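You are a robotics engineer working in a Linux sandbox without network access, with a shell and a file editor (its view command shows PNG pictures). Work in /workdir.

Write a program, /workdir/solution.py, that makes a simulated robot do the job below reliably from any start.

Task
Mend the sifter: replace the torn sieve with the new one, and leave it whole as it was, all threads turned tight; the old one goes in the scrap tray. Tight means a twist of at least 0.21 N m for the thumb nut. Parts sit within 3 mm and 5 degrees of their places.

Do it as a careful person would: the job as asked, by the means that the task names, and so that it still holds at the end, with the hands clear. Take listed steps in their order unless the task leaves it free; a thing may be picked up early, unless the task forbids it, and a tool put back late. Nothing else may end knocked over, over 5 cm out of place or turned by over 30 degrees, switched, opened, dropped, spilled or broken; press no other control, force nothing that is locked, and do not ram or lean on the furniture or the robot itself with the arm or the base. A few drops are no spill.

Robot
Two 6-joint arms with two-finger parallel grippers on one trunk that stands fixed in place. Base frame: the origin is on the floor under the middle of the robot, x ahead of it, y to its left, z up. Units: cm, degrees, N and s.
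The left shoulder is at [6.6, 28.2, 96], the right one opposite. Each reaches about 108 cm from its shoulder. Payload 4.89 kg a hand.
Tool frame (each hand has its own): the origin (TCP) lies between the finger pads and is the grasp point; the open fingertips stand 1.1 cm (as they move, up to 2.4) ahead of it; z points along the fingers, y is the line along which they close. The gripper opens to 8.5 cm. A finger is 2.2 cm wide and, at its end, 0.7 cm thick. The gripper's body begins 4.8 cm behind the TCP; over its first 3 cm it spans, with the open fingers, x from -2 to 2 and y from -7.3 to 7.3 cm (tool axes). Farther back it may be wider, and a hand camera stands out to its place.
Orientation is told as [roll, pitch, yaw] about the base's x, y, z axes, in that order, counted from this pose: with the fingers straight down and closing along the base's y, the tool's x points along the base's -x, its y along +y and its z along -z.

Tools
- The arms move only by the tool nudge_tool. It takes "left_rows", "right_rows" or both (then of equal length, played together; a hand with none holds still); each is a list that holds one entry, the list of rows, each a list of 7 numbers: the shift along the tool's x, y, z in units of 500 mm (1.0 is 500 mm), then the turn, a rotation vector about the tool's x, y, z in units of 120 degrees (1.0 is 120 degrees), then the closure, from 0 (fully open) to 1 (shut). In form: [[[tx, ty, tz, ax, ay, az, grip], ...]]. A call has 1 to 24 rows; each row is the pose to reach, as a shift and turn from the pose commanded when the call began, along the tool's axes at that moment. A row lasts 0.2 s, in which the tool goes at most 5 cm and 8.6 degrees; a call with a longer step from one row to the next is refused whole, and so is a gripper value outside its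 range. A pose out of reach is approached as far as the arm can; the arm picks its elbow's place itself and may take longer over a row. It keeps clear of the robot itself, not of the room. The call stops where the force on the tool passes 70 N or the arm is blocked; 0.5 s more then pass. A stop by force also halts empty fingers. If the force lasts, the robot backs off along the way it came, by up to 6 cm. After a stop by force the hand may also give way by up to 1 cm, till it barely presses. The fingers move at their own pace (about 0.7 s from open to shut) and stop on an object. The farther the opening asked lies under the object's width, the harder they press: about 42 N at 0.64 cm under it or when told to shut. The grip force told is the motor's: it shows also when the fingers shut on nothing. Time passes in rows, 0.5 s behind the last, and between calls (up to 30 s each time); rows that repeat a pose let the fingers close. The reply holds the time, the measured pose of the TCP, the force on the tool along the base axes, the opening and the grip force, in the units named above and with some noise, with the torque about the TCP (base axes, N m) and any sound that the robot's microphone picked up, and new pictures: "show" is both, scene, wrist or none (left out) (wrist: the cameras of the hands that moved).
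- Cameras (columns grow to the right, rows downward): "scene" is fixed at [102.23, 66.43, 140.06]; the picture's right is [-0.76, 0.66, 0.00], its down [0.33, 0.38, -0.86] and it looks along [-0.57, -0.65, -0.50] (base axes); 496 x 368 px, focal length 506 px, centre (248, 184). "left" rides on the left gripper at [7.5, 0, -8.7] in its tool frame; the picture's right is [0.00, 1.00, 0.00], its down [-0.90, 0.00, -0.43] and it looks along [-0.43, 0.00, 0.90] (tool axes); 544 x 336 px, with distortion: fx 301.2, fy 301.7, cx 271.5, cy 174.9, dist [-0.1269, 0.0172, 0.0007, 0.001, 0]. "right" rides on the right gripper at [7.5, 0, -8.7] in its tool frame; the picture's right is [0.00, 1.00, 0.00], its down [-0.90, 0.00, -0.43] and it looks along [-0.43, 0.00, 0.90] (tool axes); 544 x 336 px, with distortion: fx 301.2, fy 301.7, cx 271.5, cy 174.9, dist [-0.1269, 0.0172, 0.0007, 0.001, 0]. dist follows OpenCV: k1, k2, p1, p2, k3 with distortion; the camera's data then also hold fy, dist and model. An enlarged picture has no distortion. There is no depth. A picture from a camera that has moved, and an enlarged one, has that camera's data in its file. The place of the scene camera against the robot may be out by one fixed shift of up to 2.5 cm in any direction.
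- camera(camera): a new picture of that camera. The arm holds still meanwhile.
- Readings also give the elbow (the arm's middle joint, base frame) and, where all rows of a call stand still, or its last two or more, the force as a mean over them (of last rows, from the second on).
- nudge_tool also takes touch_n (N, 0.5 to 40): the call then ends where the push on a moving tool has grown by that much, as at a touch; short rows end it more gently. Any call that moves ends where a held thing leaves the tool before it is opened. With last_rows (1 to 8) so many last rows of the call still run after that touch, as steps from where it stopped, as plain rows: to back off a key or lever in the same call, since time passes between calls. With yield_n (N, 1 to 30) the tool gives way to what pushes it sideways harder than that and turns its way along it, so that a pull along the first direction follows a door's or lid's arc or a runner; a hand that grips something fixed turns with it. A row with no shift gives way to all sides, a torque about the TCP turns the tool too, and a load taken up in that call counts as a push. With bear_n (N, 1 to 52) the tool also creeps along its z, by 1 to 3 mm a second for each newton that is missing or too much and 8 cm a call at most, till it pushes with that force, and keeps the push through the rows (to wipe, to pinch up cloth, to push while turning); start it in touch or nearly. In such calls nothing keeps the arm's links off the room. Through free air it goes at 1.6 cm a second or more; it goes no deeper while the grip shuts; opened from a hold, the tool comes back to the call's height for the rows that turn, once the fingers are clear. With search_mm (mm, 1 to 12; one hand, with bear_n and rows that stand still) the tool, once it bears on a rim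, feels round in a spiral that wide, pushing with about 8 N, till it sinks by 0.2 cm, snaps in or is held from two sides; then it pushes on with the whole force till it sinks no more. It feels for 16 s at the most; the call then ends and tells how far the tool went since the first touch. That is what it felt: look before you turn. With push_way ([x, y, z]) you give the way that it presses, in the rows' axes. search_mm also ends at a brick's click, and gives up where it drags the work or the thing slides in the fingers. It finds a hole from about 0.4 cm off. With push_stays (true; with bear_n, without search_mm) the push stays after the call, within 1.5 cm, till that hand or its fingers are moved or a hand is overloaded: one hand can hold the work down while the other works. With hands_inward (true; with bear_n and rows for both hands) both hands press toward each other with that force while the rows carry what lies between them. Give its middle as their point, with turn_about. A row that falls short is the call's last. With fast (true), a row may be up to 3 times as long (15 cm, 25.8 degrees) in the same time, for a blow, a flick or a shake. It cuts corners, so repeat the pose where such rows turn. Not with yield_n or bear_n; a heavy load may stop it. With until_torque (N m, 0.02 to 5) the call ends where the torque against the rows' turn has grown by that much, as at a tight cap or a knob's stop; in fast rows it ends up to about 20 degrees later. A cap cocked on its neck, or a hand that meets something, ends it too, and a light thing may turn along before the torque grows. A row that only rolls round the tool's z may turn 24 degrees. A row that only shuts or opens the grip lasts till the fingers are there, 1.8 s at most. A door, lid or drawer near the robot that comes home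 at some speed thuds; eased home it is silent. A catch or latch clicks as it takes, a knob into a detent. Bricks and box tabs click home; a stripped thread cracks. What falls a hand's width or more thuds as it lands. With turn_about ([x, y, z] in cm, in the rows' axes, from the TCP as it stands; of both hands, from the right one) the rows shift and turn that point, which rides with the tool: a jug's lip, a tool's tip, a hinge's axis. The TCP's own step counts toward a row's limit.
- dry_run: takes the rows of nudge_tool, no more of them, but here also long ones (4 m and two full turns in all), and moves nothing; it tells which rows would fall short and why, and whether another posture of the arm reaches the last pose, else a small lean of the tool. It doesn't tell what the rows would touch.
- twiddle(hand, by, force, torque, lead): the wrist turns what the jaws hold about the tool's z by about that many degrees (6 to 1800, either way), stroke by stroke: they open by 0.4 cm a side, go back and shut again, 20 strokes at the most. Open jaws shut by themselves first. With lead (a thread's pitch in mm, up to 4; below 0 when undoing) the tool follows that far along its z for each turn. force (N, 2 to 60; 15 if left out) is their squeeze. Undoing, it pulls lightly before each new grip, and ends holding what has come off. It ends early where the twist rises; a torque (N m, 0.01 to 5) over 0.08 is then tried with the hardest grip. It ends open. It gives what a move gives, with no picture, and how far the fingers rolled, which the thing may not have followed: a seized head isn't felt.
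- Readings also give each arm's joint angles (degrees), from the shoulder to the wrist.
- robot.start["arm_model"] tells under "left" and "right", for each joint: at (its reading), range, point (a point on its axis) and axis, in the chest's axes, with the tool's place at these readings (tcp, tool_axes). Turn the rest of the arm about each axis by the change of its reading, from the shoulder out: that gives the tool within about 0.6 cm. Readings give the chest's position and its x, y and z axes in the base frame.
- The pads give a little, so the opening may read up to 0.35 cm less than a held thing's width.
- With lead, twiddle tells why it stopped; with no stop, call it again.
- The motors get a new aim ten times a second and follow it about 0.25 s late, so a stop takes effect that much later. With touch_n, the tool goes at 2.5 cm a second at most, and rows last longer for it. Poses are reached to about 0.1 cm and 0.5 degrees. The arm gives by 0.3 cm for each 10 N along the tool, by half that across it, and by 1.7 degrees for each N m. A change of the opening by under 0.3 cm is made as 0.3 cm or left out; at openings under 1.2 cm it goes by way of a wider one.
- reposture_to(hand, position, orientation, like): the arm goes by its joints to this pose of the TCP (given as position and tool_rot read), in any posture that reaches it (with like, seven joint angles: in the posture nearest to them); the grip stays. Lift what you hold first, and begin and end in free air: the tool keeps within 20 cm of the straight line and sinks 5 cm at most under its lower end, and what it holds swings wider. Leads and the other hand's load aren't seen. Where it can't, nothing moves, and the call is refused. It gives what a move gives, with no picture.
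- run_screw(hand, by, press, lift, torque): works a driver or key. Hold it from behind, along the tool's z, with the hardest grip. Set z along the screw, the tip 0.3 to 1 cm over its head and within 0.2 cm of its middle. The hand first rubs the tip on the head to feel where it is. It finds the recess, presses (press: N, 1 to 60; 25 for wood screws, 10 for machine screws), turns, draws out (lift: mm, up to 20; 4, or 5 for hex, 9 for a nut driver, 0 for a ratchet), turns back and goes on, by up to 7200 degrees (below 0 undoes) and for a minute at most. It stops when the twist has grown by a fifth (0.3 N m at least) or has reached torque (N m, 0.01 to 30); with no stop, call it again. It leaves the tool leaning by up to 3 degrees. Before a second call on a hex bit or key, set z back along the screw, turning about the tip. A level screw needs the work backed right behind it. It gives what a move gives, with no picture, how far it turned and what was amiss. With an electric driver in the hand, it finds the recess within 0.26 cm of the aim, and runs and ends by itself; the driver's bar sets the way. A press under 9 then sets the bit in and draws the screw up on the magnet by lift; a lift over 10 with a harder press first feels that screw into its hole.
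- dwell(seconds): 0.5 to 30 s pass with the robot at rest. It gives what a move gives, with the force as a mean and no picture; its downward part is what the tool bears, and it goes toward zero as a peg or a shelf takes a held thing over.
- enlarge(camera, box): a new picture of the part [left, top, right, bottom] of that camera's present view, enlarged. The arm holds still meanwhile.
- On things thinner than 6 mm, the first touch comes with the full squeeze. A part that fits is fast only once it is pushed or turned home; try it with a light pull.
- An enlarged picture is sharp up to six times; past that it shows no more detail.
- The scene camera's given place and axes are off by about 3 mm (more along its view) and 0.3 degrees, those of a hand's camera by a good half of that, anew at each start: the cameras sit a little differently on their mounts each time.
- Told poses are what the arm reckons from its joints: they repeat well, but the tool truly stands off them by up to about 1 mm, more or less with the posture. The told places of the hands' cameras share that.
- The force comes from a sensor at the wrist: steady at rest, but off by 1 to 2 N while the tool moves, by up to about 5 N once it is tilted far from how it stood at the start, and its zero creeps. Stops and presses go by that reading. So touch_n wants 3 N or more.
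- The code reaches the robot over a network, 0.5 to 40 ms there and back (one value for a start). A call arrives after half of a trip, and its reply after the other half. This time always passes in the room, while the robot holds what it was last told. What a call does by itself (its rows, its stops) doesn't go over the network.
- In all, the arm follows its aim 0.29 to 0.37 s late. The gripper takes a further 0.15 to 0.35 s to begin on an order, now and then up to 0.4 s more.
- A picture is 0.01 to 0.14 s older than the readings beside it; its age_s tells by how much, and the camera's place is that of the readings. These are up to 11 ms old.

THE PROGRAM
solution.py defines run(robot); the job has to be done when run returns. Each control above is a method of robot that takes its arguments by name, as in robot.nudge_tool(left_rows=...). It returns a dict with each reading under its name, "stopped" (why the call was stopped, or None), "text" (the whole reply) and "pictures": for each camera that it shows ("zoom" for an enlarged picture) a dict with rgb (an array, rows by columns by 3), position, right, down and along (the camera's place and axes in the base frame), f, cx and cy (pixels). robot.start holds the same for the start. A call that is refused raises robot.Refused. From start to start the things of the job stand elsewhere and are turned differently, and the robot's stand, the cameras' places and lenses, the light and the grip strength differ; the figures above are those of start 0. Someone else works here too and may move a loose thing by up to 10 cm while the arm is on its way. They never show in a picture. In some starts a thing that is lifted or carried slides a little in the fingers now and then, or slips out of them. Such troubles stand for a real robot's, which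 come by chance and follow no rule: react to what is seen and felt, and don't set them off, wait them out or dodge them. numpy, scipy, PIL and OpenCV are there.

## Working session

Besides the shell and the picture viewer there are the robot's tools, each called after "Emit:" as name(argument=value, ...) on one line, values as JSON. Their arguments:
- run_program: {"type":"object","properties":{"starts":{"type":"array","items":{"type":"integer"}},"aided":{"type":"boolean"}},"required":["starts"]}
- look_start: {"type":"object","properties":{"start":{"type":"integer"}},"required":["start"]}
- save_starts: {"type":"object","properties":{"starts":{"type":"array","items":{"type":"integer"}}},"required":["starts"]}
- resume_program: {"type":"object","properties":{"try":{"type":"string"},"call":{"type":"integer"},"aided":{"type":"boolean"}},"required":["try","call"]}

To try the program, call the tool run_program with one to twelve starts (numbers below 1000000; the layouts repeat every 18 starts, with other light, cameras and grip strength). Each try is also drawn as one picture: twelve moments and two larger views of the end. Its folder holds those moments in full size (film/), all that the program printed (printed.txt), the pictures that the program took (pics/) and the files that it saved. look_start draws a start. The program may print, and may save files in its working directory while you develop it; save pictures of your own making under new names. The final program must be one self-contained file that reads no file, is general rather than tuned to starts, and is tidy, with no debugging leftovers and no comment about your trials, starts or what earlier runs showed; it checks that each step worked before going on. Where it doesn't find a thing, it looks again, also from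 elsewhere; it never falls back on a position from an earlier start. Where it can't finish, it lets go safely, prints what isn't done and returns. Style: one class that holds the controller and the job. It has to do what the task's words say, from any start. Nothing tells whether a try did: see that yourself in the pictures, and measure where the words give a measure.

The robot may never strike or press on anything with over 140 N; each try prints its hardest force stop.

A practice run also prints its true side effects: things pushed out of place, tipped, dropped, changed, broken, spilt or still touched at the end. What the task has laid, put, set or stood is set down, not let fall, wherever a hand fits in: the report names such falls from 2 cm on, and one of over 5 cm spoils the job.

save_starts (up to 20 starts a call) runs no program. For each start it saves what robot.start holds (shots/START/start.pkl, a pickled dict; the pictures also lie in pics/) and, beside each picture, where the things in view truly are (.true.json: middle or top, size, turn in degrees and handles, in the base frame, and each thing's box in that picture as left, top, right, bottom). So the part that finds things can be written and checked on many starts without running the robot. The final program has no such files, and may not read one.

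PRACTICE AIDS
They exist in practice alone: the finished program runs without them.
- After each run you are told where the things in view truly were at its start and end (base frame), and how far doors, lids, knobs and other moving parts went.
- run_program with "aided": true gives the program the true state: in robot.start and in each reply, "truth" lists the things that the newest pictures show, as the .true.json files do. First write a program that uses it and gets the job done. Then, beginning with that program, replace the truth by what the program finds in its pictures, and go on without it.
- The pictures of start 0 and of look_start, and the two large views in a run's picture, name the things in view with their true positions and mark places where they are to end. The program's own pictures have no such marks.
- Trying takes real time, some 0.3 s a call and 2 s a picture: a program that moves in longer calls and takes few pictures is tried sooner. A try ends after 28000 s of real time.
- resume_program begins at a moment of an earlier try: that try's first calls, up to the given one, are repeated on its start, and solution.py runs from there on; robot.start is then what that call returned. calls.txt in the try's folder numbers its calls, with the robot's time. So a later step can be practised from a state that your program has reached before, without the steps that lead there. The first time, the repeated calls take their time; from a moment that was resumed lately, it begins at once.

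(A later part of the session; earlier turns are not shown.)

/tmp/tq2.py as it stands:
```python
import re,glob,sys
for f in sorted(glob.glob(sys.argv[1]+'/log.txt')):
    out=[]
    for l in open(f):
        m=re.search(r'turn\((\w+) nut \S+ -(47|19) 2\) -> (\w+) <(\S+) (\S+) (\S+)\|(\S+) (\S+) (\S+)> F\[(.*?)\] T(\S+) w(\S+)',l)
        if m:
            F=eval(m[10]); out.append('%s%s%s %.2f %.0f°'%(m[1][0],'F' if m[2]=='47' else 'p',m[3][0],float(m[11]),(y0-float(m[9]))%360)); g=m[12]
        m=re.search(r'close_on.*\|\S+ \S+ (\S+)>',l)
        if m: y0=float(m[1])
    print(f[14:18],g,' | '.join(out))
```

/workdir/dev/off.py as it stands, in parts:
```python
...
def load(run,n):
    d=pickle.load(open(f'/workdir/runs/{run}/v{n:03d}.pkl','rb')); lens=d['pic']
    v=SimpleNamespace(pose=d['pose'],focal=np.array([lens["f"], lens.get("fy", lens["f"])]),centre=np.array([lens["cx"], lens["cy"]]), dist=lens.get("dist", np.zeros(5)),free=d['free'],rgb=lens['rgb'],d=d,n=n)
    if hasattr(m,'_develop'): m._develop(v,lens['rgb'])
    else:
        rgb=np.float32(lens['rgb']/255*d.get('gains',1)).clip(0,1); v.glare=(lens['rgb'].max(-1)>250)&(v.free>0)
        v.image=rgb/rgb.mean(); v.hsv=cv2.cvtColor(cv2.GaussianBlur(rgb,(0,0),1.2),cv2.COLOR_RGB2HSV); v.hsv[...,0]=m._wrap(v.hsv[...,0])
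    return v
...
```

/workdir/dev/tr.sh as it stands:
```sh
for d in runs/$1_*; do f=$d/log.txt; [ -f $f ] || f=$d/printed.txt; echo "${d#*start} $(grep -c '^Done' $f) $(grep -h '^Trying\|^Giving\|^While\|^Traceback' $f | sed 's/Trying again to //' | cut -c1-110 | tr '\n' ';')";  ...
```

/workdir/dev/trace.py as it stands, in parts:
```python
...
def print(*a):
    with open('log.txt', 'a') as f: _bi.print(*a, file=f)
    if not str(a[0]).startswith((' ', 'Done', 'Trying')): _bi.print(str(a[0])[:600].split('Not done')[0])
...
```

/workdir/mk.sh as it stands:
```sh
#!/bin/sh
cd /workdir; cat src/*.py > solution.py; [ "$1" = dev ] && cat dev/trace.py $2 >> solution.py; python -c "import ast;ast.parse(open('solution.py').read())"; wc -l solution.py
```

Emit:
run_program(starts=[8019,8027,3013,4013,4018,3014], aided=true)

```text
start 8019: the program ran to its end; ended at 1086 s after 605 calls; force stops 0; side effects: none; picture: runs/086_start8019/film.png
truly, at the start (base frame, cm): sifter stand middle [86.1, 20.0, 86.0], turned -79.0 degrees; sieve pan middle [86.1, 20.0, 79.7], turned -79.0 degrees; blue sieve middle [86.1, 20.0, 82.9], turned -79.0 degrees; new sieve middle [66.0, 31.1, 77.9], turned 165.0 degrees; red sieve middle [86.1, 20.0, 89.3], turned -79.0 degrees; sieve lid middle [86.1, 20.0, 92.2], turned -79.0 degrees; clamp bar middle [86.1, 20.0, 94.4], turned -79.0 degrees; thumb nut middle [84.5, 27.9, 95.9], turned -79.0 degrees; thumb nut middle [87.6, 12.2, 95.9], turned -79.0 degrees; torn sieve middle [86.1, 20.0, 86.1], turned -79.0 degrees; scrap tray top [94.0, -5.0, 76.4], turned -45.0 degrees
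truly, at the end (base frame, cm): sifter stand middle [86.2, 20.4, 86.0], turned -81.0 degrees; sieve pan middle [86.2, 20.5, 79.7], turned -81.0 degrees; blue sieve middle [86.2, 20.5, 82.9], turned -81.0 degrees; new sieve middle [86.2, 20.5, 86.1], turned 84.0 degrees; red sieve middle [86.2, 20.5, 89.3], turned -141.0 degrees; sieve lid middle [86.3, 20.5, 92.2], turned -81.0 degrees; clamp bar middle [86.2, 20.4, 94.4], turned -81.0 degrees; thumb nut middle [84.9, 28.3, 95.9], turned 5.0 degrees; thumb nut middle [87.5, 12.5, 95.9], turned 3.0 degrees; torn sieve middle [93.9, -5.0, 78.3], turned -56.0 degrees; scrap tray top [94.0, -5.0, 76.4], turned -45.0 degrees

start 8027: the program ran to its end; ended at 1371 s after 731 calls; force stops 0; side effects: none; picture: runs/086_start8027/film.png
truly, at the start (base frame, cm): sifter stand middle [79.7, 4.4, 86.0], turned -51.0 degrees; sieve pan middle [79.7, 4.4, 79.7], turned -51.0 degrees; blue sieve middle [79.7, 4.4, 82.9], turned -51.0 degrees; new sieve middle [82.7, 24.7, 77.9], turned 7.0 degrees; red sieve middle [79.7, 4.4, 89.3], turned -51.0 degrees; sieve lid middle [79.7, 4.4, 92.2], turned -51.0 degrees; clamp bar middle [79.7, 4.4, 94.4], turned -51.0 degrees; thumb nut middle [74.6, 10.6, 95.9], turned -51.0 degrees; thumb nut middle [84.7, -1.8, 95.9], turned -51.0 degrees; torn sieve middle [79.7, 4.4, 86.1], turned -51.0 degrees; scrap tray top [101.1, -12.0, 76.4], turned -45.0 degrees
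truly, at the end (base frame, cm): sifter stand middle [79.8, 3.7, 86.0], turned -51.0 degrees; sieve pan middle [79.8, 3.6, 79.7], turned -52.0 degrees; blue sieve middle [79.7, 3.6, 82.9], turned -52.0 degrees; new sieve middle [79.7, 3.6, 86.1], turned -52.0 degrees; red sieve middle [79.7, 3.6, 89.3], turned -52.0 degrees; sieve lid middle [79.7, 3.5, 92.2], turned -51.0 degrees; clamp bar middle [79.8, 3.6, 94.4], turned -51.0 degrees; thumb nut middle [74.8, 9.9, 95.9], turned 27.0 degrees; thumb nut middle [84.8, -2.6, 95.9], turned 32.0 degrees; torn sieve middle [100.6, -11.9, 78.3], turned -25.0 degrees; scrap tray top [101.1, -12.0, 76.4], turned -45.0 degrees

start 3013: the program ran to its end; ended at 1023 s after 582 calls; force stops 0; side effects: none; picture: runs/086_start3013/film.png
truly, at the start (base frame, cm): sifter stand middle [80.9, 12.7, 86.0], turned -100.0 degrees; sieve pan middle [80.9, 12.7, 79.7], turned -100.0 degrees; blue sieve middle [80.9, 12.7, 82.9], turned -100.0 degrees; new sieve middle [61.4, 25.7, 77.9], turned -5.0 degrees; red sieve middle [80.9, 12.7, 89.3], turned -100.0 degrees; sieve lid middle [80.9, 12.7, 92.2], turned -100.0 degrees; clamp bar middle [80.9, 12.7, 94.4], turned -100.0 degrees; thumb nut middle [82.3, 20.6, 95.9], turned -100.0 degrees; thumb nut middle [79.5, 4.8, 95.9], turned -100.0 degrees; torn sieve middle [80.9, 12.7, 86.1], turned -100.0 degrees; scrap tray top [101.1, -4.9, 76.4], turned -45.0 degrees
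truly, at the end (base frame, cm): sifter stand middle [80.9, 12.5, 86.0], turned -101.0 degrees; sieve pan middle [80.8, 12.5, 79.7], turned -101.0 degrees; blue sieve middle [80.8, 12.5, 82.9], turned -101.0 degrees; new sieve middle [80.8, 12.5, 86.1], turned 65.0 degrees; red sieve middle [80.8, 12.5, 89.3], turned -100.0 degrees; sieve lid middle [80.7, 12.5, 92.2], turned -102.0 degrees; clamp bar middle [80.8, 12.5, 94.4], turned -101.0 degrees; thumb nut middle [82.4, 20.4, 95.9], turned -22.0 degrees; thumb nut middle [79.4, 4.7, 95.9], turned -22.0 degrees; torn sieve middle [100.7, -5.0, 78.3], turned -135.0 degrees; scrap tray top [101.1, -4.9, 76.4], turned -45.0 degrees

start 4013: the program ran to its end; ended at 1343 s after 710 calls; force stops 0; side effects: none; picture: runs/086_start4013/film.png
truly, at the start (base frame, cm): sifter stand middle [79.7, 4.4, 86.0], turned -51.0 degrees; sieve pan middle [79.7, 4.4, 79.7], turned -51.0 degrees; blue sieve middle [79.7, 4.4, 82.9], turned -51.0 degrees; new sieve middle [82.7, 24.7, 77.9], turned 7.0 degrees; red sieve middle [79.7, 4.4, 89.3], turned -51.0 degrees; sieve lid middle [79.7, 4.4, 92.2], turned -51.0 degrees; clamp bar middle [79.7, 4.4, 94.4], turned -51.0 degrees; thumb nut middle [74.6, 10.6, 95.9], turned -51.0 degrees; thumb nut middle [84.7, -1.8, 95.9], turned -51.0 degrees; torn sieve middle [79.7, 4.4, 86.1], turned -51.0 degrees; scrap tray top [101.1, -12.0, 76.4], turned -45.0 degrees
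truly, at the end (base frame, cm): sifter stand middle [80.0, 3.9, 86.0], turned -50.0 degrees; sieve pan middle [79.9, 3.9, 79.7], turned -50.0 degrees; blue sieve middle [79.9, 3.9, 82.9], turned -50.0 degrees; new sieve middle [79.9, 3.9, 86.1], turned -35.0 degrees; red sieve middle [79.9, 3.9, 89.3], turned -50.0 degrees; sieve lid middle [79.9, 3.9, 92.2], turned -91.0 degrees; clamp bar middle [80.1, 3.9, 94.4], turned -50.0 degrees; thumb nut middle [74.9, 10.0, 95.9], turned 31.0 degrees; thumb nut middle [85.2, -2.2, 95.9], turned 36.0 degrees; torn sieve middle [100.7, -11.9, 78.3], turned -25.0 degrees; scrap tray top [101.1, -12.0, 76.4], turned -45.0 degrees

start 4018: the program ran to its end; ended at 997 s after 563 calls; force stops 0; side effects: none; picture: runs/086_start4018/film.png
truly, at the start (base frame, cm): sifter stand middle [61.1, 11.4, 86.0], turned -112.0 degrees; sieve pan middle [61.1, 11.4, 79.7], turned -112.0 degrees; blue sieve middle [61.1, 11.4, 82.9], turned -112.0 degrees; new sieve middle [40.4, 22.3, 77.9], turned -3.0 degrees; red sieve middle [61.1, 11.4, 89.3], turned -112.0 degrees; sieve lid middle [61.1, 11.4, 92.2], turned -112.0 degrees; clamp bar middle [61.1, 11.4, 94.4], turned -112.0 degrees; thumb nut middle [64.1, 18.8, 95.9], turned -112.0 degrees; thumb nut middle [58.2, 3.9, 95.9], turned -112.0 degrees; torn sieve middle [61.1, 11.4, 86.1], turned -112.0 degrees; scrap tray top [79.9, -12.0, 76.4], turned -45.0 degrees
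truly, at the end (base frame, cm): sifter stand middle [61.2, 11.7, 86.0], turned -113.0 degrees; sieve pan middle [61.2, 11.8, 79.7], turned -114.0 degrees; blue sieve middle [61.2, 11.9, 82.9], turned -113.0 degrees; new sieve middle [61.2, 11.9, 86.1], turned 67.0 degrees; red sieve middle [61.2, 11.9, 89.3], turned -113.0 degrees; sieve lid middle [61.2, 11.9, 92.2], turned -113.0 degrees; clamp bar middle [61.2, 11.8, 94.5], turned -113.0 degrees; thumb nut middle [64.4, 19.1, 96.0], turned -11.0 degrees; thumb nut middle [58.1, 4.4, 96.0], turned 151.0 degrees; torn sieve middle [80.0, -11.7, 78.3], turned -174.0 degrees; scrap tray top [79.9, -12.0, 76.4], turned -45.0 degrees

start 3014: the program ran to its end; ended at 925 s after 541 calls; force stops 0; side effects: none; picture: runs/086_start3014/film.png
truly, at the start (base frame, cm): sifter stand middle [64.7, 14.8, 86.0], turned 3.0 degrees; sieve pan middle [64.7, 14.8, 79.7], turned 3.0 degrees; blue sieve middle [64.7, 14.8, 82.9], turned 3.0 degrees; new sieve middle [42.6, 26.3, 77.9], turned -178.0 degrees; red sieve middle [64.7, 14.8, 89.3], turned 3.0 degrees; sieve lid middle [64.7, 14.8, 92.2], turned 3.0 degrees; clamp bar middle [64.7, 14.8, 94.4], turned 3.0 degrees; thumb nut middle [56.7, 14.3, 95.9], turned 3.0 degrees; thumb nut middle [72.6, 15.2, 95.9], turned 3.0 degrees; torn sieve middle [64.7, 14.8, 86.1], turned 3.0 degrees; scrap tray top [79.9, -5.0, 76.4], turned -45.0 degrees
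truly, at the end (base frame, cm): sifter stand middle [64.7, 14.9, 86.0], turned 5.0 degrees; sieve pan middle [64.8, 14.9, 79.7], turned 5.0 degrees; blue sieve middle [64.8, 14.9, 82.9], turned 5.0 degrees; new sieve middle [64.8, 14.9, 86.1], turned -175.0 degrees; red sieve middle [64.8, 14.9, 89.3], turned 5.0 degrees; sieve lid middle [64.8, 14.9, 92.2], turned 0.0 degrees; clamp bar middle [64.8, 14.9, 94.4], turned 5.0 degrees; thumb nut middle [56.7, 14.2, 95.9], turned 75.0 degrees; thumb nut middle [72.7, 15.5, 95.9], turned 74.0 degrees; torn sieve middle [79.7, -5.1, 78.3], turned -35.0 degrees; scrap tray top [79.9, -5.0, 76.4], turned -45.0 degrees
```

```bash
cd /workdir && ./mk.sh; d=$(ls -d runs/*_start3014 | tail -1 | cut -c6-8); sh dev/tr.sh $d; python /tmp/tq2.py "runs/$d*"; grep -h NOTE runs/$d*/log.txt | head -5
```

```text
1468 solution.py
3013 15 
3014 15 
4013 15 put on the lid: the lid is not where it was;
4018 15 screw on the first nut: the fingers have missed the first nut;
8019 15 put on the upper sieve: the upper sieve has slipped out of the fingers;
8027 15 take off the clamp bar: the spot for the clamp bar is not free;screw on the second nut: the second nut lies too askew in the fingers;screw on the second nut: the second nut lies too askew in the fingers;screw on the second nut: the second nut lies too askew in the fingers;
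3013 2.87/32 fFT -0.29 25° | fpT -0.34 1° | sFT -0.37 23° | spT -0.35 1° | fFT -0.32 2° | fpT -0.37 1° | sFT -0.26 14° | spT -0.44 11°
3014 2.91/33 fFT -0.37 42° | fpT -0.35 1° | sFT -0.18 22° | spT -0.29 1° | fFT -0.37 24° | fpT -0.22 1° | sFT -0.13 5° | spT -0.33 1°
4013 2.92/32 fFT -0.36 24° | fpT -0.30 1° | sFT -0.21 25° | spT -0.30 1° | fFT -0.13 12° | fpT -0.33 9° | sFT -0.19 7° | spT -0.20 5°
4018 2.92/32 fFT -0.25 35° | fpT -0.23 0° | sFT -0.36 35° | spT -0.24 1° | fFT -0.23 2° | fpT -0.33 1° | sFT -0.20 1° | spT -0.14 0°
8019 3.00/32 fFT -0.11 33° | fpT -0.37 1° | sFT -0.22 26° | spT -0.31 1° | fFT -0.34 2° | fpT -0.33 1° | sFT -0.37 12° | spT -0.36 1°
8027 2.96/32 fFT -0.30 29° | fpT -0.31 1° | sFT -0.32 33° | spT -0.35 1° | fFT -0.20 14° | fpT -0.23 12° | sFT -0.31 21° | spT -0.29 0°
      c302 NOTE ['stopped in row 3 (left hand): the held thing left the tool; the commanded pose is now the measured one']
```

```bash
cd /workdir && python - <<'E'
import json
for x in json.load(open('shots/9029/pics/000_scene.true.json')) if isinstance(json.load(open('shots/9029/pics/000_scene.true.json')),list) else json.load(open('shots/9029/pics/000_scene.true.json')).items():
    print(str(x)[:330])
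E
ls runs/082_start9029/film | tail -3
```

```text
('time_s', 0.0)
('things', [{'name': 'sifter stand', 'centre': [76.6, -0.6, 86.0], 'size': [20.0, 13.0, 20.0], 'yaw': -30.0, 'tilt': 0, 'foot_top_z': [76.0, 96.0], 'box': [204, 168, 308, 268]}, {'name': 'sieve pan', 'centre': [76.6, -0.6, 79.7], 'size': [10.0, 10.0, 3.9], 'yaw': -30.0, 'tilt': 0, 'foot_top_z': [77.8, 81.7], 'box': [234, 221, 28
09_938s.png
10_1164s.png
11_1355s.png
```

```bash
cd /workdir && python - <<'E'
import json
J=json.load(open('shots/9029/pics/000_scene.true.json'))
print(list(J))
for x in J['things']: print({k:v for k,v in x.items() if k not in('box','foot_top_z')})
E
```

```text
['time_s', 'things']
{'name': 'sifter stand', 'centre': [76.6, -0.6, 86.0], 'size': [20.0, 13.0, 20.0], 'yaw': -30.0, 'tilt': 0}
{'name': 'sieve pan', 'centre': [76.6, -0.6, 79.7], 'size': [10.0, 10.0, 3.9], 'yaw': -30.0, 'tilt': 0}
{'name': 'blue sieve', 'centre': [76.6, -0.6, 82.9], 'size': [10.0, 10.0, 3.9], 'yaw': -30.0, 'tilt': 0}
{'name': 'new sieve', 'centre': [55.2, 19.7, 77.9], 'size': [10.0, 10.0, 3.9], 'yaw': 25.0, 'tilt': 0}
{'name': 'red sieve', 'centre': [76.6, -0.6, 89.3], 'size': [10.0, 10.0, 3.9], 'yaw': -30.0, 'tilt': 0}
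{'name': 'sieve lid', 'centre': [76.6, -0.6, 92.2], 'size': [10.1, 10.1, 3.0], 'yaw': -30.0, 'tilt': 0}
{'name': 'clamp bar', 'centre': [76.6, -0.6, 94.4], 'size': [19.0, 2.6, 1.4], 'yaw': -30.0, 'tilt': 0}
{'name': 'thumb nut', 'centre': [69.7, 3.4, 95.9], 'size': [3.0, 3.0, 1.6], 'yaw': -30.0, 'tilt': 0}
{'name': 'thumb nut', 'centre': [83.6, -4.7, 95.9], 'size': [3.0, 3.0, 1.6], 'yaw': -30.0, 'tilt': 0}
{'name': 'torn sieve', 'centre': [76.6, -0.6, 86.1], 'size': [10.0, 10.0, 3.9], 'yaw': -30.0, 'tilt': 0}
{'name': 'scrap tray', 'top': [94.0, -19.1, 76.4], 'size': [14.0, 14.0], 'yaw': -45.0}
```

```bash
cd /workdir && cmp solution.py /tmp/solution_082.py && echo same
```

```text
same
```

Emit:
run_program(starts=[120037,231448,342859,454270,565681,677092,788503,899914,911325,22736,134147,245558])

```text
start 120037: the program ran to its end; ended at 1065 s after 612 calls; force stops 0; side effects: none; picture: runs/087_start120037/film.png
truly, at the start (base frame, cm): sifter stand middle [69.8, -0.8, 86.0], turned -80.0 degrees; sieve pan middle [69.8, -0.8, 79.7], turned -80.0 degrees; blue sieve middle [69.8, -0.8, 82.9], turned -80.0 degrees; new sieve middle [54.5, 25.2, 77.9], turned 78.0 degrees; red sieve middle [69.8, -0.8, 89.3], turned -80.0 degrees; sieve lid middle [69.8, -0.8, 92.2], turned -80.0 degrees; clamp bar middle [69.8, -0.8, 94.4], turned -80.0 degrees; thumb nut middle [68.3, 7.0, 95.9], turned -80.0 degrees; thumb nut middle [71.2, -8.7, 95.9], turned -80.0 degrees; torn sieve middle [69.8, -0.8, 86.1], turned -80.0 degrees; scrap tray top [90.5, -15.6, 76.4], turned -45.0 degrees
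truly, at the end (base frame, cm): sifter stand middle [69.8, -0.9, 86.0], turned -79.0 degrees; sieve pan middle [69.7, -1.0, 79.7], turned -79.0 degrees; blue sieve middle [69.7, -1.0, 82.9], turned -80.0 degrees; new sieve middle [69.7, -1.0, 86.1], turned -5.0 degrees; red sieve middle [69.7, -1.0, 89.3], turned -140.0 degrees; sieve lid middle [69.8, -1.0, 92.2], turned -78.0 degrees; clamp bar middle [69.8, -0.8, 94.4], turned -79.0 degrees; thumb nut middle [68.3, 7.0, 95.9], turned -3.0 degrees; thumb nut middle [71.3, -8.7, 95.9], turned -2.0 degrees; torn sieve middle [90.3, -15.8, 78.3], turned 16.0 degrees
Done: find the sifter, the new sieve and the tray
Done: unscrew the first nut
Done: unscrew the second nut
Done: take off the clamp bar
Done: take off the lid
Done: take off the upper sieve
Done: put the torn sieve in the tray
Trying again to put on the new sieve: the new sieve does not go home
Done: put on the new sieve
Trying again to put on the upper sieve: the upper sieve is not where it was
Done: put on the upper sieve
Done: put on the lid
Done: put on the clamp bar
Done: screw on the first nut
Done: screw on the second nut
Done: retighten the first nut
Done: retighten the second nut

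start 231448: the program ran to its end; ended at 967 s after 545 calls; force stops 0; side effects: none; picture: runs/087_start231448/film.png
truly, at the start (base frame, cm): sifter stand middle [61.1, 11.4, 86.0], turned -112.0 degrees; sieve pan middle [61.1, 11.4, 79.7], turned -112.0 degrees; blue sieve middle [61.1, 11.4, 82.9], turned -112.0 degrees; new sieve middle [40.4, 22.3, 77.9], turned -3.0 degrees; red sieve middle [61.1, 11.4, 89.3], turned -112.0 degrees; sieve lid middle [61.1, 11.4, 92.2], turned -112.0 degrees; clamp bar middle [61.1, 11.4, 94.4], turned -112.0 degrees; thumb nut middle [64.1, 18.8, 95.9], turned -112.0 degrees; thumb nut middle [58.2, 3.9, 95.9], turned -112.0 degrees; torn sieve middle [61.1, 11.4, 86.1], turned -112.0 degrees; scrap tray top [79.9, -12.0, 76.4], turned -45.0 degrees
truly, at the end (base frame, cm): sifter stand middle [61.3, 11.6, 86.0], turned -112.0 degrees; sieve pan middle [61.2, 11.7, 79.7], turned -112.0 degrees; blue sieve middle [61.2, 11.7, 82.9], turned -112.0 degrees; new sieve middle [61.2, 11.7, 86.1], turned 68.0 degrees; red sieve middle [61.2, 11.7, 89.3], turned -113.0 degrees; sieve lid middle [61.2, 11.8, 92.2], turned -112.0 degrees; clamp bar middle [61.3, 11.7, 94.4], turned -112.0 degrees; thumb nut middle [64.2, 19.0, 95.9], turned -35.0 degrees; thumb nut middle [58.3, 4.2, 95.9], turned -30.0 degrees; torn sieve middle [79.9, -11.7, 78.3], turned -175.0 degrees; scrap tray top [79.9, -12.0, 76.4], turned -45.0 degrees
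Done: find the sifter, the new sieve and the tray
Done: unscrew the first nut
Done: unscrew the second nut
Done: take off the clamp bar
Done: take off the lid
Done: take off the upper sieve
Done: put the torn sieve in the tray
Done: put on the new sieve
Done: put on the upper sieve
Done: put on the lid
Done: put on the clamp bar
Done: screw on the first nut
Done: screw on the second nut
Done: retighten the first nut
Done: retighten the second nut

start 342859: the program ran to its end; ended at 1006 s after 569 calls; force stops 0; side effects: none; picture: runs/087_start342859/film.png
truly, at the start (base frame, cm): sifter stand middle [69.8, -0.8, 86.0], turned -80.0 degrees; sieve pan middle [69.8, -0.8, 79.7], turned -80.0 degrees; blue sieve middle [69.8, -0.8, 82.9], turned -80.0 degrees; new sieve middle [54.5, 25.2, 77.9], turned 78.0 degrees; red sieve middle [69.8, -0.8, 89.3], turned -80.0 degrees; sieve lid middle [69.8, -0.8, 92.2], turned -80.0 degrees; clamp bar middle [69.8, -0.8, 94.4], turned -80.0 degrees; thumb nut middle [68.3, 7.0, 95.9], turned -80.0 degrees; thumb nut middle [71.2, -8.7, 95.9], turned -80.0 degrees; torn sieve middle [69.8, -0.8, 86.1], turned -80.0 degrees; scrap tray top [90.5, -15.6, 76.4], turned -45.0 degrees
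truly, at the end (base frame, cm): sifter stand middle [69.7, -1.0, 86.0], turned -79.0 degrees; sieve pan middle [69.6, -0.9, 79.7], turned -79.0 degrees; blue sieve middle [69.7, -0.9, 82.9], turned -79.0 degrees; new sieve middle [69.7, -0.9, 86.1], turned -4.0 degrees; red sieve middle [69.7, -0.9, 89.3], turned -79.0 degrees; sieve lid middle [69.7, -0.9, 92.2], turned -78.0 degrees; clamp bar middle [69.6, -1.1, 94.4], turned -79.0 degrees; thumb nut middle [68.2, 6.8, 95.9], turned -5.0 degrees; thumb nut middle [71.1, -8.9, 95.9], turned -8.0 degrees; torn sieve middle [90.3, -15.6, 78.3], turned 16.0 degrees; scrap tray top [90.5, -15.6, 76.4], turned -45.0 degrees
Done: find the sifter, the new sieve and the tray
Done: unscrew the first nut
Done: unscrew the second nut
Done: take off the clamp bar
Done: take off the lid
Done: take off the upper sieve
Done: put the torn sieve in the tray
Done: put on the new sieve
Done: put on the upper sieve
Done: put on the lid
Done: put on the clamp bar
Done: screw on the first nut
Done: screw on the second nut
Done: retighten the first nut
Done: retighten the second nut

start 454270: the program ran to its end; ended at 990 s after 566 calls; force stops 0; side effects: none; picture: runs/087_start454270/film.png
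truly, at the start (base frame, cm): sifter stand middle [61.1, 11.4, 86.0], turned -112.0 degrees; sieve pan middle [61.1, 11.4, 79.7], turned -112.0 degrees; blue sieve middle [61.1, 11.4, 82.9], turned -112.0 degrees; new sieve middle [40.4, 22.3, 77.9], turned -3.0 degrees; red sieve middle [61.1, 11.4, 89.3], turned -112.0 degrees; sieve lid middle [61.1, 11.4, 92.2], turned -112.0 degrees; clamp bar middle [61.1, 11.4, 94.4], turned -112.0 degrees; thumb nut middle [64.1, 18.8, 95.9], turned -112.0 degrees; thumb nut middle [58.2, 3.9, 95.9], turned -112.0 degrees; torn sieve middle [61.1, 11.4, 86.1], turned -112.0 degrees; scrap tray top [79.9, -12.0, 76.4], turned -45.0 degrees
truly, at the end (base frame, cm): sifter stand middle [61.0, 11.2, 86.0], turned -111.0 degrees; sieve pan middle [60.9, 11.2, 79.7], turned -111.0 degrees; blue sieve middle [61.0, 11.2, 82.9], turned -111.0 degrees; new sieve middle [61.0, 11.2, 86.1], turned 71.0 degrees; red sieve middle [60.9, 11.2, 89.3], turned -109.0 degrees; sieve lid middle [61.0, 11.2, 92.2], turned -111.0 degrees; clamp bar middle [61.1, 11.2, 94.4], turned -111.0 degrees; thumb nut middle [63.9, 18.7, 95.9], turned -28.0 degrees; thumb nut middle [58.2, 3.8, 95.9], turned 48.0 degrees; torn sieve middle [79.9, -11.7, 78.3], turned -176.0 degrees
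Done: find the sifter, the new sieve and the tray
Done: unscrew the first nut
Done: unscrew the second nut
Done: take off the clamp bar
Done: take off the lid
Done: take off the upper sieve
Done: put the torn sieve in the tray
Done: put on the new sieve
Done: put on the upper sieve
Done: put on the lid
Done: put on the clamp bar
Done: screw on the first nut
Done: screw on the second nut
Done: retighten the first nut
Done: retighten the second nut

start 565681: the program ran to its end; ended at 1030 s after 566 calls; force stops 0; side effects: none; picture: runs/087_start565681/film.png
truly, at the start (base frame, cm): sifter stand middle [69.8, -0.8, 86.0], turned -80.0 degrees; sieve pan middle [69.8, -0.8, 79.7], turned -80.0 degrees; blue sieve middle [69.8, -0.8, 82.9], turned -80.0 degrees; new sieve middle [54.5, 25.2, 77.9], turned 78.0 degrees; red sieve middle [69.8, -0.8, 89.3], turned -80.0 degrees; sieve lid middle [69.8, -0.8, 92.2], turned -80.0 degrees; clamp bar middle [69.8, -0.8, 94.4], turned -80.0 degrees; thumb nut middle [68.3, 7.0, 95.9], turned -80.0 degrees; thumb nut middle [71.2, -8.7, 95.9], turned -80.0 degrees; torn sieve middle [69.8, -0.8, 86.1], turned -80.0 degrees; scrap tray top [90.5, -15.6, 76.4], turned -45.0 degrees
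truly, at the end (base frame, cm): sifter stand middle [69.8, -0.8, 86.0], turned -80.0 degrees; sieve pan middle [69.8, -0.8, 79.7], turned -80.0 degrees; blue sieve middle [69.8, -0.8, 82.9], turned -80.0 degrees; new sieve middle [69.8, -0.8, 86.1], turned -5.0 degrees; red sieve middle [69.8, -0.8, 89.3], turned -81.0 degrees; sieve lid middle [69.7, -0.8, 92.2], turned -80.0 degrees; clamp bar middle [69.8, -0.8, 94.4], turned -79.0 degrees; thumb nut middle [68.4, 7.1, 95.9], turned 2.0 degrees; thumb nut middle [71.2, -8.7, 95.9], turned -2.0 degrees; torn sieve middle [90.5, -15.3, 78.3], turned -86.0 degrees
Done: find the sifter, the new sieve and the tray
Done: unscrew the first nut
Done: unscrew the second nut
Done: take off the clamp bar
Done: take off the lid
Done: take off the upper sieve
Done: put the torn sieve in the tray
Done: put on the new sieve
Done: put on the upper sieve
Done: put on the lid
Done: put on the clamp bar
Done: screw on the first nut
Done: screw on the second nut
Done: retighten the first nut
Done: retighten the second nut

start 677092: the program ran to its end; ended at 3130 s after 701 calls; force stops 0; side effects: sieve nut on the floor; picture: runs/087_start677092/film.png
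truly, at the start (base frame, cm): sifter stand middle [61.1, 11.4, 86.0], turned -112.0 degrees; sieve pan middle [61.1, 11.4, 79.7], turned -112.0 degrees; blue sieve middle [61.1, 11.4, 82.9], turned -112.0 degrees; new sieve middle [40.4, 22.3, 77.9], turned -3.0 degrees; red sieve middle [61.1, 11.4, 89.3], turned -112.0 degrees; sieve lid middle [61.1, 11.4, 92.2], turned -112.0 degrees; clamp bar middle [61.1, 11.4, 94.4], turned -112.0 degrees; thumb nut middle [64.1, 18.8, 95.9], turned -112.0 degrees; thumb nut middle [58.2, 3.9, 95.9], turned -112.0 degrees; torn sieve middle [61.1, 11.4, 86.1], turned -112.0 degrees; scrap tray top [79.9, -12.0, 76.4], turned -45.0 degrees
truly, at the end (base frame, cm): sifter stand middle [61.1, 11.4, 86.0], turned -112.0 degrees; sieve pan middle [61.1, 11.4, 79.7], turned -112.0 degrees; blue sieve middle [61.1, 11.4, 82.9], turned -112.0 degrees; new sieve middle [40.4, 22.3, 77.9], turned -3.0 degrees; red sieve middle [61.1, 11.4, 89.3], turned -112.0 degrees; sieve lid middle [61.1, 11.4, 92.2], turned -112.0 degrees; clamp bar middle [61.1, 11.4, 94.4], turned -112.0 degrees; thumb nut middle [64.1, 18.8, 95.9], turned -112.0 degrees; torn sieve middle [61.1, 11.4, 86.1], turned -112.0 degrees; scrap tray top [79.9, -12.0, 76.4], turned -45.0 degrees
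Done: find the sifter, the new sieve and the tray
Trying again to unscrew the first nut: the first nut has slipped out of the fingers
Trying again to unscrew the first nut: the first nut is not where it was
Trying again to unscrew the first nut: the first nut is not where it was
Trying again to unscrew the first nut: no grip suits the first nut and its spot
Trying again to unscrew the first nut: no grip suits the first nut and its spot
Trying again to unscrew the first nut: no grip suits the first nut and its spot
Trying again to unscrew the first nut: no grip suits the first nut and its spot
Trying again to unscrew the first nut: no grip suits the first nut and its spot
Trying again to unscrew the first nut: no grip suits the first nut and its spot
Trying again to unscrew the first nut: no grip suits the first nut and its spot
Trying again to unscrew the first nut: no grip suits the first nut and its spot
Trying again to unscrew the first nut: no grip suits the first nut and its spot
Trying again to unscrew the first nut: the fingers have missed the first nut
Trying again to unscrew the first nut: the fingers have missed the first nut
Trying again to unscrew the first nut: the fingers have missed the first nut
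Giving up: could not unscrew the first nut. Not done: unscrew the first nut; unscrew the second nut; take off the clamp bar; take off the lid; take off the upper sieve; put the torn sieve in the tray; put on the new sieve; put on the upper sieve; put on the lid; put on the clamp bar; screw on the first nut; screw on the second nut; retighten the first nut; retighten the second nut

start 788503: the program ran to its end; ended at 1016 s after 564 calls; force stops 0; side effects: none; picture: runs/087_start788503/film.png
truly, at the start (base frame, cm): sifter stand middle [69.8, -0.8, 86.0], turned -80.0 degrees; sieve pan middle [69.8, -0.8, 79.7], turned -80.0 degrees; blue sieve middle [69.8, -0.8, 82.9], turned -80.0 degrees; new sieve middle [54.5, 25.2, 77.9], turned 78.0 degrees; red sieve middle [69.8, -0.8, 89.3], turned -80.0 degrees; sieve lid middle [69.8, -0.8, 92.2], turned -80.0 degrees; clamp bar middle [69.8, -0.8, 94.4], turned -80.0 degrees; thumb nut middle [68.3, 7.0, 95.9], turned -80.0 degrees; thumb nut middle [71.2, -8.7, 95.9], turned -80.0 degrees; torn sieve middle [69.8, -0.8, 86.1], turned -80.0 degrees; scrap tray top [90.5, -15.6, 76.4], turned -45.0 degrees
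truly, at the end (base frame, cm): sifter stand middle [69.6, -1.0, 86.0], turned -80.0 degrees; sieve pan middle [69.6, -0.9, 79.7], turned -80.0 degrees; blue sieve middle [69.6, -0.9, 82.9], turned -81.0 degrees; new sieve middle [69.6, -0.9, 86.1], turned -6.0 degrees; red sieve middle [69.6, -0.9, 89.3], turned -80.0 degrees; sieve lid middle [69.6, -0.9, 92.2], turned -80.0 degrees; clamp bar middle [69.6, -0.9, 94.4], turned -80.0 degrees; thumb nut middle [68.2, 6.9, 95.9], turned -5.0 degrees; thumb nut middle [71.0, -8.9, 95.9], turned -6.0 degrees; torn sieve middle [90.5, -15.3, 78.3], turned -84.0 degrees; scrap tray top [90.5, -15.6, 76.4], turned -45.0 degrees
Done: find the sifter, the new sieve and the tray
Done: unscrew the first nut
Done: unscrew the second nut
Done: take off the clamp bar
Done: take off the lid
Done: take off the upper sieve
Done: put the torn sieve in the tray
Done: put on the new sieve
Done: put on the upper sieve
Done: put on the lid
Done: put on the clamp bar
Done: screw on the first nut
Done: screw on the second nut
Done: retighten the first nut
Done: retighten the second nut

start 899914: the program ran to its end; ended at 960 s after 549 calls; force stops 0; side effects: none; picture: runs/087_start899914/film.png
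truly, at the start (base frame, cm): sifter stand middle [61.1, 11.4, 86.0], turned -112.0 degrees; sieve pan middle [61.1, 11.4, 79.7], turned -112.0 degrees; blue sieve middle [61.1, 11.4, 82.9], turned -112.0 degrees; new sieve middle [40.4, 22.3, 77.9], turned -3.0 degrees; red sieve middle [61.1, 11.4, 89.3], turned -112.0 degrees; sieve lid middle [61.1, 11.4, 92.2], turned -112.0 degrees; clamp bar middle [61.1, 11.4, 94.4], turned -112.0 degrees; thumb nut middle [64.1, 18.8, 95.9], turned -112.0 degrees; thumb nut middle [58.2, 3.9, 95.9], turned -112.0 degrees; torn sieve middle [61.1, 11.4, 86.1], turned -112.0 degrees; scrap tray top [79.9, -12.0, 76.4], turned -45.0 degrees
truly, at the end (base frame, cm): sifter stand middle [61.2, 11.5, 86.0], turned -113.0 degrees; sieve pan middle [61.2, 11.4, 79.7], turned -112.0 degrees; blue sieve middle [61.2, 11.4, 82.9], turned -112.0 degrees; new sieve middle [61.2, 11.4, 86.1], turned 68.0 degrees; red sieve middle [61.2, 11.4, 89.3], turned -112.0 degrees; sieve lid middle [61.3, 11.4, 92.2], turned -113.0 degrees; clamp bar middle [61.2, 11.5, 94.4], turned -113.0 degrees; thumb nut middle [64.3, 18.8, 95.9], turned -33.0 degrees; thumb nut middle [58.1, 4.1, 95.9], turned -34.0 degrees; torn sieve middle [80.0, -11.7, 78.3], turned -175.0 degrees; scrap tray top [79.9, -12.0, 76.4], turned -45.0 degrees
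Done: find the sifter, the new sieve and the tray
Done: unscrew the first nut
Done: unscrew the second nut
Done: take off the clamp bar
Done: take off the lid
Done: take off the upper sieve
Done: put the torn sieve in the tray
Done: put on the new sieve
Done: put on the upper sieve
Done: put on the lid
Done: put on the clamp bar
Done: screw on the first nut
Done: screw on the second nut
Done: retighten the first nut
Done: retighten the second nut

start 911325: the program ran to its end; ended at 1040 s after 571 calls; force stops 0; side effects: none; picture: runs/087_start911325/film.png
truly, at the start (base frame, cm): sifter stand middle [56.5, 10.3, 86.0], turned -14.0 degrees; sieve pan middle [56.5, 10.3, 79.7], turned -14.0 degrees; blue sieve middle [56.5, 10.3, 82.9], turned -14.0 degrees; new sieve middle [68.1, 35.9, 77.9], turned -71.0 degrees; red sieve middle [56.5, 10.3, 89.3], turned -14.0 degrees; sieve lid middle [56.5, 10.3, 92.2], turned -14.0 degrees; clamp bar middle [56.5, 10.3, 94.4], turned -14.0 degrees; thumb nut middle [48.7, 12.2, 95.9], turned -14.0 degrees; thumb nut middle [64.3, 8.4, 95.9], turned -14.0 degrees; torn sieve middle [56.5, 10.3, 86.1], turned -14.0 degrees; scrap tray top [79.9, -4.9, 76.4], turned -45.0 degrees
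truly, at the end (base frame, cm): sifter stand middle [56.4, 10.3, 86.0], turned -14.0 degrees; sieve pan middle [56.4, 10.4, 79.7], turned -14.0 degrees; blue sieve middle [56.4, 10.4, 82.9], turned -14.0 degrees; new sieve middle [56.4, 10.4, 86.1], turned -14.0 degrees; red sieve middle [56.4, 10.4, 89.3], turned -14.0 degrees; sieve lid middle [56.3, 10.4, 92.2], turned -12.0 degrees; clamp bar middle [56.4, 10.3, 94.4], turned -15.0 degrees; thumb nut middle [48.6, 12.3, 95.9], turned 66.0 degrees; thumb nut middle [64.1, 8.3, 95.9], turned 66.0 degrees; torn sieve middle [79.6, -4.9, 78.3], turned -24.0 degrees; scrap tray top [79.9, -4.9, 76.4], turned -45.0 degrees
Done: find the sifter, the new sieve and the tray
Done: unscrew the first nut
Done: unscrew the second nut
Done: take off the clamp bar
Done: take off the lid
Done: take off the upper sieve
Done: put the torn sieve in the tray
Trying again to put on the new sieve: the new sieve has slipped out of the fingers
Done: put on the new sieve
Done: put on the upper sieve
Done: put on the lid
Done: put on the clamp bar
Done: screw on the first nut
Done: screw on the second nut
Done: retighten the first nut
Done: retighten the second nut

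start 22736: the program ran to its end; ended at 1029 s after 560 calls; force stops 0; side effects: none; picture: runs/087_start22736/film.png
truly, at the start (base frame, cm): sifter stand middle [66.5, 19.6, 86.0], turned -53.0 degrees; sieve pan middle [66.5, 19.6, 79.7], turned -53.0 degrees; blue sieve middle [66.5, 19.6, 82.9], turned -53.0 degrees; new sieve middle [50.2, 37.3, 77.9], turned 60.0 degrees; red sieve middle [66.5, 19.6, 89.3], turned -53.0 degrees; sieve lid middle [66.5, 19.6, 92.2], turned -53.0 degrees; clamp bar middle [66.5, 19.6, 94.4], turned -53.0 degrees; thumb nut middle [61.7, 26.0, 95.9], turned -53.0 degrees; thumb nut middle [71.4, 13.3, 95.9], turned -53.0 degrees; torn sieve middle [66.5, 19.6, 86.1], turned -53.0 degrees; scrap tray top [87.0, -5.0, 76.4], turned -45.0 degrees
truly, at the end (base frame, cm): sifter stand middle [66.6, 19.5, 86.0], turned -52.0 degrees; sieve pan middle [66.7, 19.4, 79.7], turned -52.0 degrees; blue sieve middle [66.7, 19.4, 82.9], turned -52.0 degrees; new sieve middle [66.7, 19.4, 86.1], turned 8.0 degrees; red sieve middle [66.7, 19.4, 89.3], turned -52.0 degrees; sieve lid middle [66.7, 19.5, 92.2], turned -111.0 degrees; clamp bar middle [66.5, 19.5, 94.4], turned -52.0 degrees; thumb nut middle [61.6, 25.8, 95.9], turned -75.0 degrees; thumb nut middle [71.6, 13.2, 95.9], turned 26.0 degrees; torn sieve middle [86.9, -4.8, 78.3], turned -134.0 degrees; scrap tray top [87.0, -5.0, 76.4], turned -45.0 degrees
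Done: find the sifter, the new sieve and the tray
Done: unscrew the first nut
Done: unscrew the second nut
Done: take off the clamp bar
Done: take off the lid
Done: take off the upper sieve
Done: put the torn sieve in the tray
Done: put on the new sieve
Done: put on the upper sieve
Trying again to put on the lid: the lid is not where it was
Done: put on the lid
Done: put on the clamp bar
Done: screw on the first nut
Done: screw on the second nut
Done: retighten the first nut
Done: retighten the second nut

start 134147: the program ran to its end; ended at 1026 s after 568 calls; force stops 0; side effects: none; picture: runs/087_start134147/film.png
truly, at the start (base frame, cm): sifter stand middle [76.6, -0.6, 86.0], turned -30.0 degrees; sieve pan middle [76.6, -0.6, 79.7], turned -30.0 degrees; blue sieve middle [76.6, -0.6, 82.9], turned -30.0 degrees; new sieve middle [55.2, 19.7, 77.9], turned 25.0 degrees; red sieve middle [76.6, -0.6, 89.3], turned -30.0 degrees; sieve lid middle [76.6, -0.6, 92.2], turned -30.0 degrees; clamp bar middle [76.6, -0.6, 94.4], turned -30.0 degrees; thumb nut middle [69.7, 3.4, 95.9], turned -30.0 degrees; thumb nut middle [83.6, -4.7, 95.9], turned -30.0 degrees; torn sieve middle [76.6, -0.6, 86.1], turned -30.0 degrees; scrap tray top [94.0, -19.1, 76.4], turned -45.0 degrees
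truly, at the end (base frame, cm): sifter stand middle [77.1, -0.9, 86.0], turned -25.0 degrees; sieve pan middle [77.0, -0.9, 79.7], turned -24.0 degrees; blue sieve middle [77.0, -0.9, 82.9], turned -24.0 degrees; new sieve middle [77.0, -0.9, 86.1], turned -9.0 degrees; red sieve middle [77.0, -0.9, 89.3], turned -24.0 degrees; sieve lid middle [77.1, -0.9, 92.2], turned -26.0 degrees; clamp bar middle [77.1, -0.9, 94.4], turned -25.0 degrees; thumb nut middle [69.9, 2.5, 95.9], turned 47.0 degrees; thumb nut middle [84.3, -4.3, 95.9], turned 42.0 degrees; torn sieve middle [93.8, -19.3, 78.3], turned -11.0 degrees; scrap tray top [94.0, -19.1, 76.4], turned -45.0 degrees
Done: find the sifter, the new sieve and the tray
Done: unscrew the first nut
Done: unscrew the second nut
Done: take off the clamp bar
Done: take off the lid
Done: take off the upper sieve
Done: put the torn sieve in the tray
Done: put on the new sieve
Done: put on the upper sieve
Done: put on the lid
Done: put on the clamp bar
Done: screw on the first nut
Done: screw on the second nut
Done: retighten the first nut
Done: retighten the second nut

start 245558: the program ran to its end; ended at 933 s after 541 calls; force stops 0; side effects: none; picture: runs/087_start245558/film.png
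truly, at the start (base frame, cm): sifter stand middle [66.5, 19.6, 86.0], turned -53.0 degrees; sieve pan middle [66.5, 19.6, 79.7], turned -53.0 degrees; blue sieve middle [66.5, 19.6, 82.9], turned -53.0 degrees; new sieve middle [50.2, 37.3, 77.9], turned 60.0 degrees; red sieve middle [66.5, 19.6, 89.3], turned -53.0 degrees; sieve lid middle [66.5, 19.6, 92.2], turned -53.0 degrees; clamp bar middle [66.5, 19.6, 94.4], turned -53.0 degrees; thumb nut middle [61.7, 26.0, 95.9], turned -53.0 degrees; thumb nut middle [71.4, 13.3, 95.9], turned -53.0 degrees; torn sieve middle [66.5, 19.6, 86.1], turned -53.0 degrees; scrap tray top [87.0, -5.0, 76.4], turned -45.0 degrees
truly, at the end (base frame, cm): sifter stand middle [66.6, 19.9, 86.0], turned -53.0 degrees; sieve pan middle [66.7, 20.0, 79.7], turned -53.0 degrees; blue sieve middle [66.7, 20.0, 82.9], turned -53.0 degrees; new sieve middle [66.7, 20.1, 86.1], turned 7.0 degrees; red sieve middle [66.7, 20.1, 89.3], turned -53.0 degrees; sieve lid middle [66.7, 20.1, 92.2], turned -53.0 degrees; clamp bar middle [66.6, 19.9, 94.4], turned -53.0 degrees; thumb nut middle [61.8, 26.3, 95.9], turned -62.0 degrees; thumb nut middle [71.4, 13.6, 95.9], turned 28.0 degrees; torn sieve middle [86.9, -4.8, 78.3], turned -94.0 degrees; scrap tray top [87.0, -5.0, 76.4], turned -45.0 degrees
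Done: find the sifter, the new sieve and the tray
Done: unscrew the first nut
Done: unscrew the second nut
Done: take off the clamp bar
Done: take off the lid
Done: take off the upper sieve
Done: put the torn sieve in the tray
Done: put on the new sieve
Done: put on the upper sieve
Done: put on the lid
Done: put on the clamp bar
Done: screw on the first nut
Done: screw on the second nut
Done: retighten the first nut
Done: retighten the second nut
```

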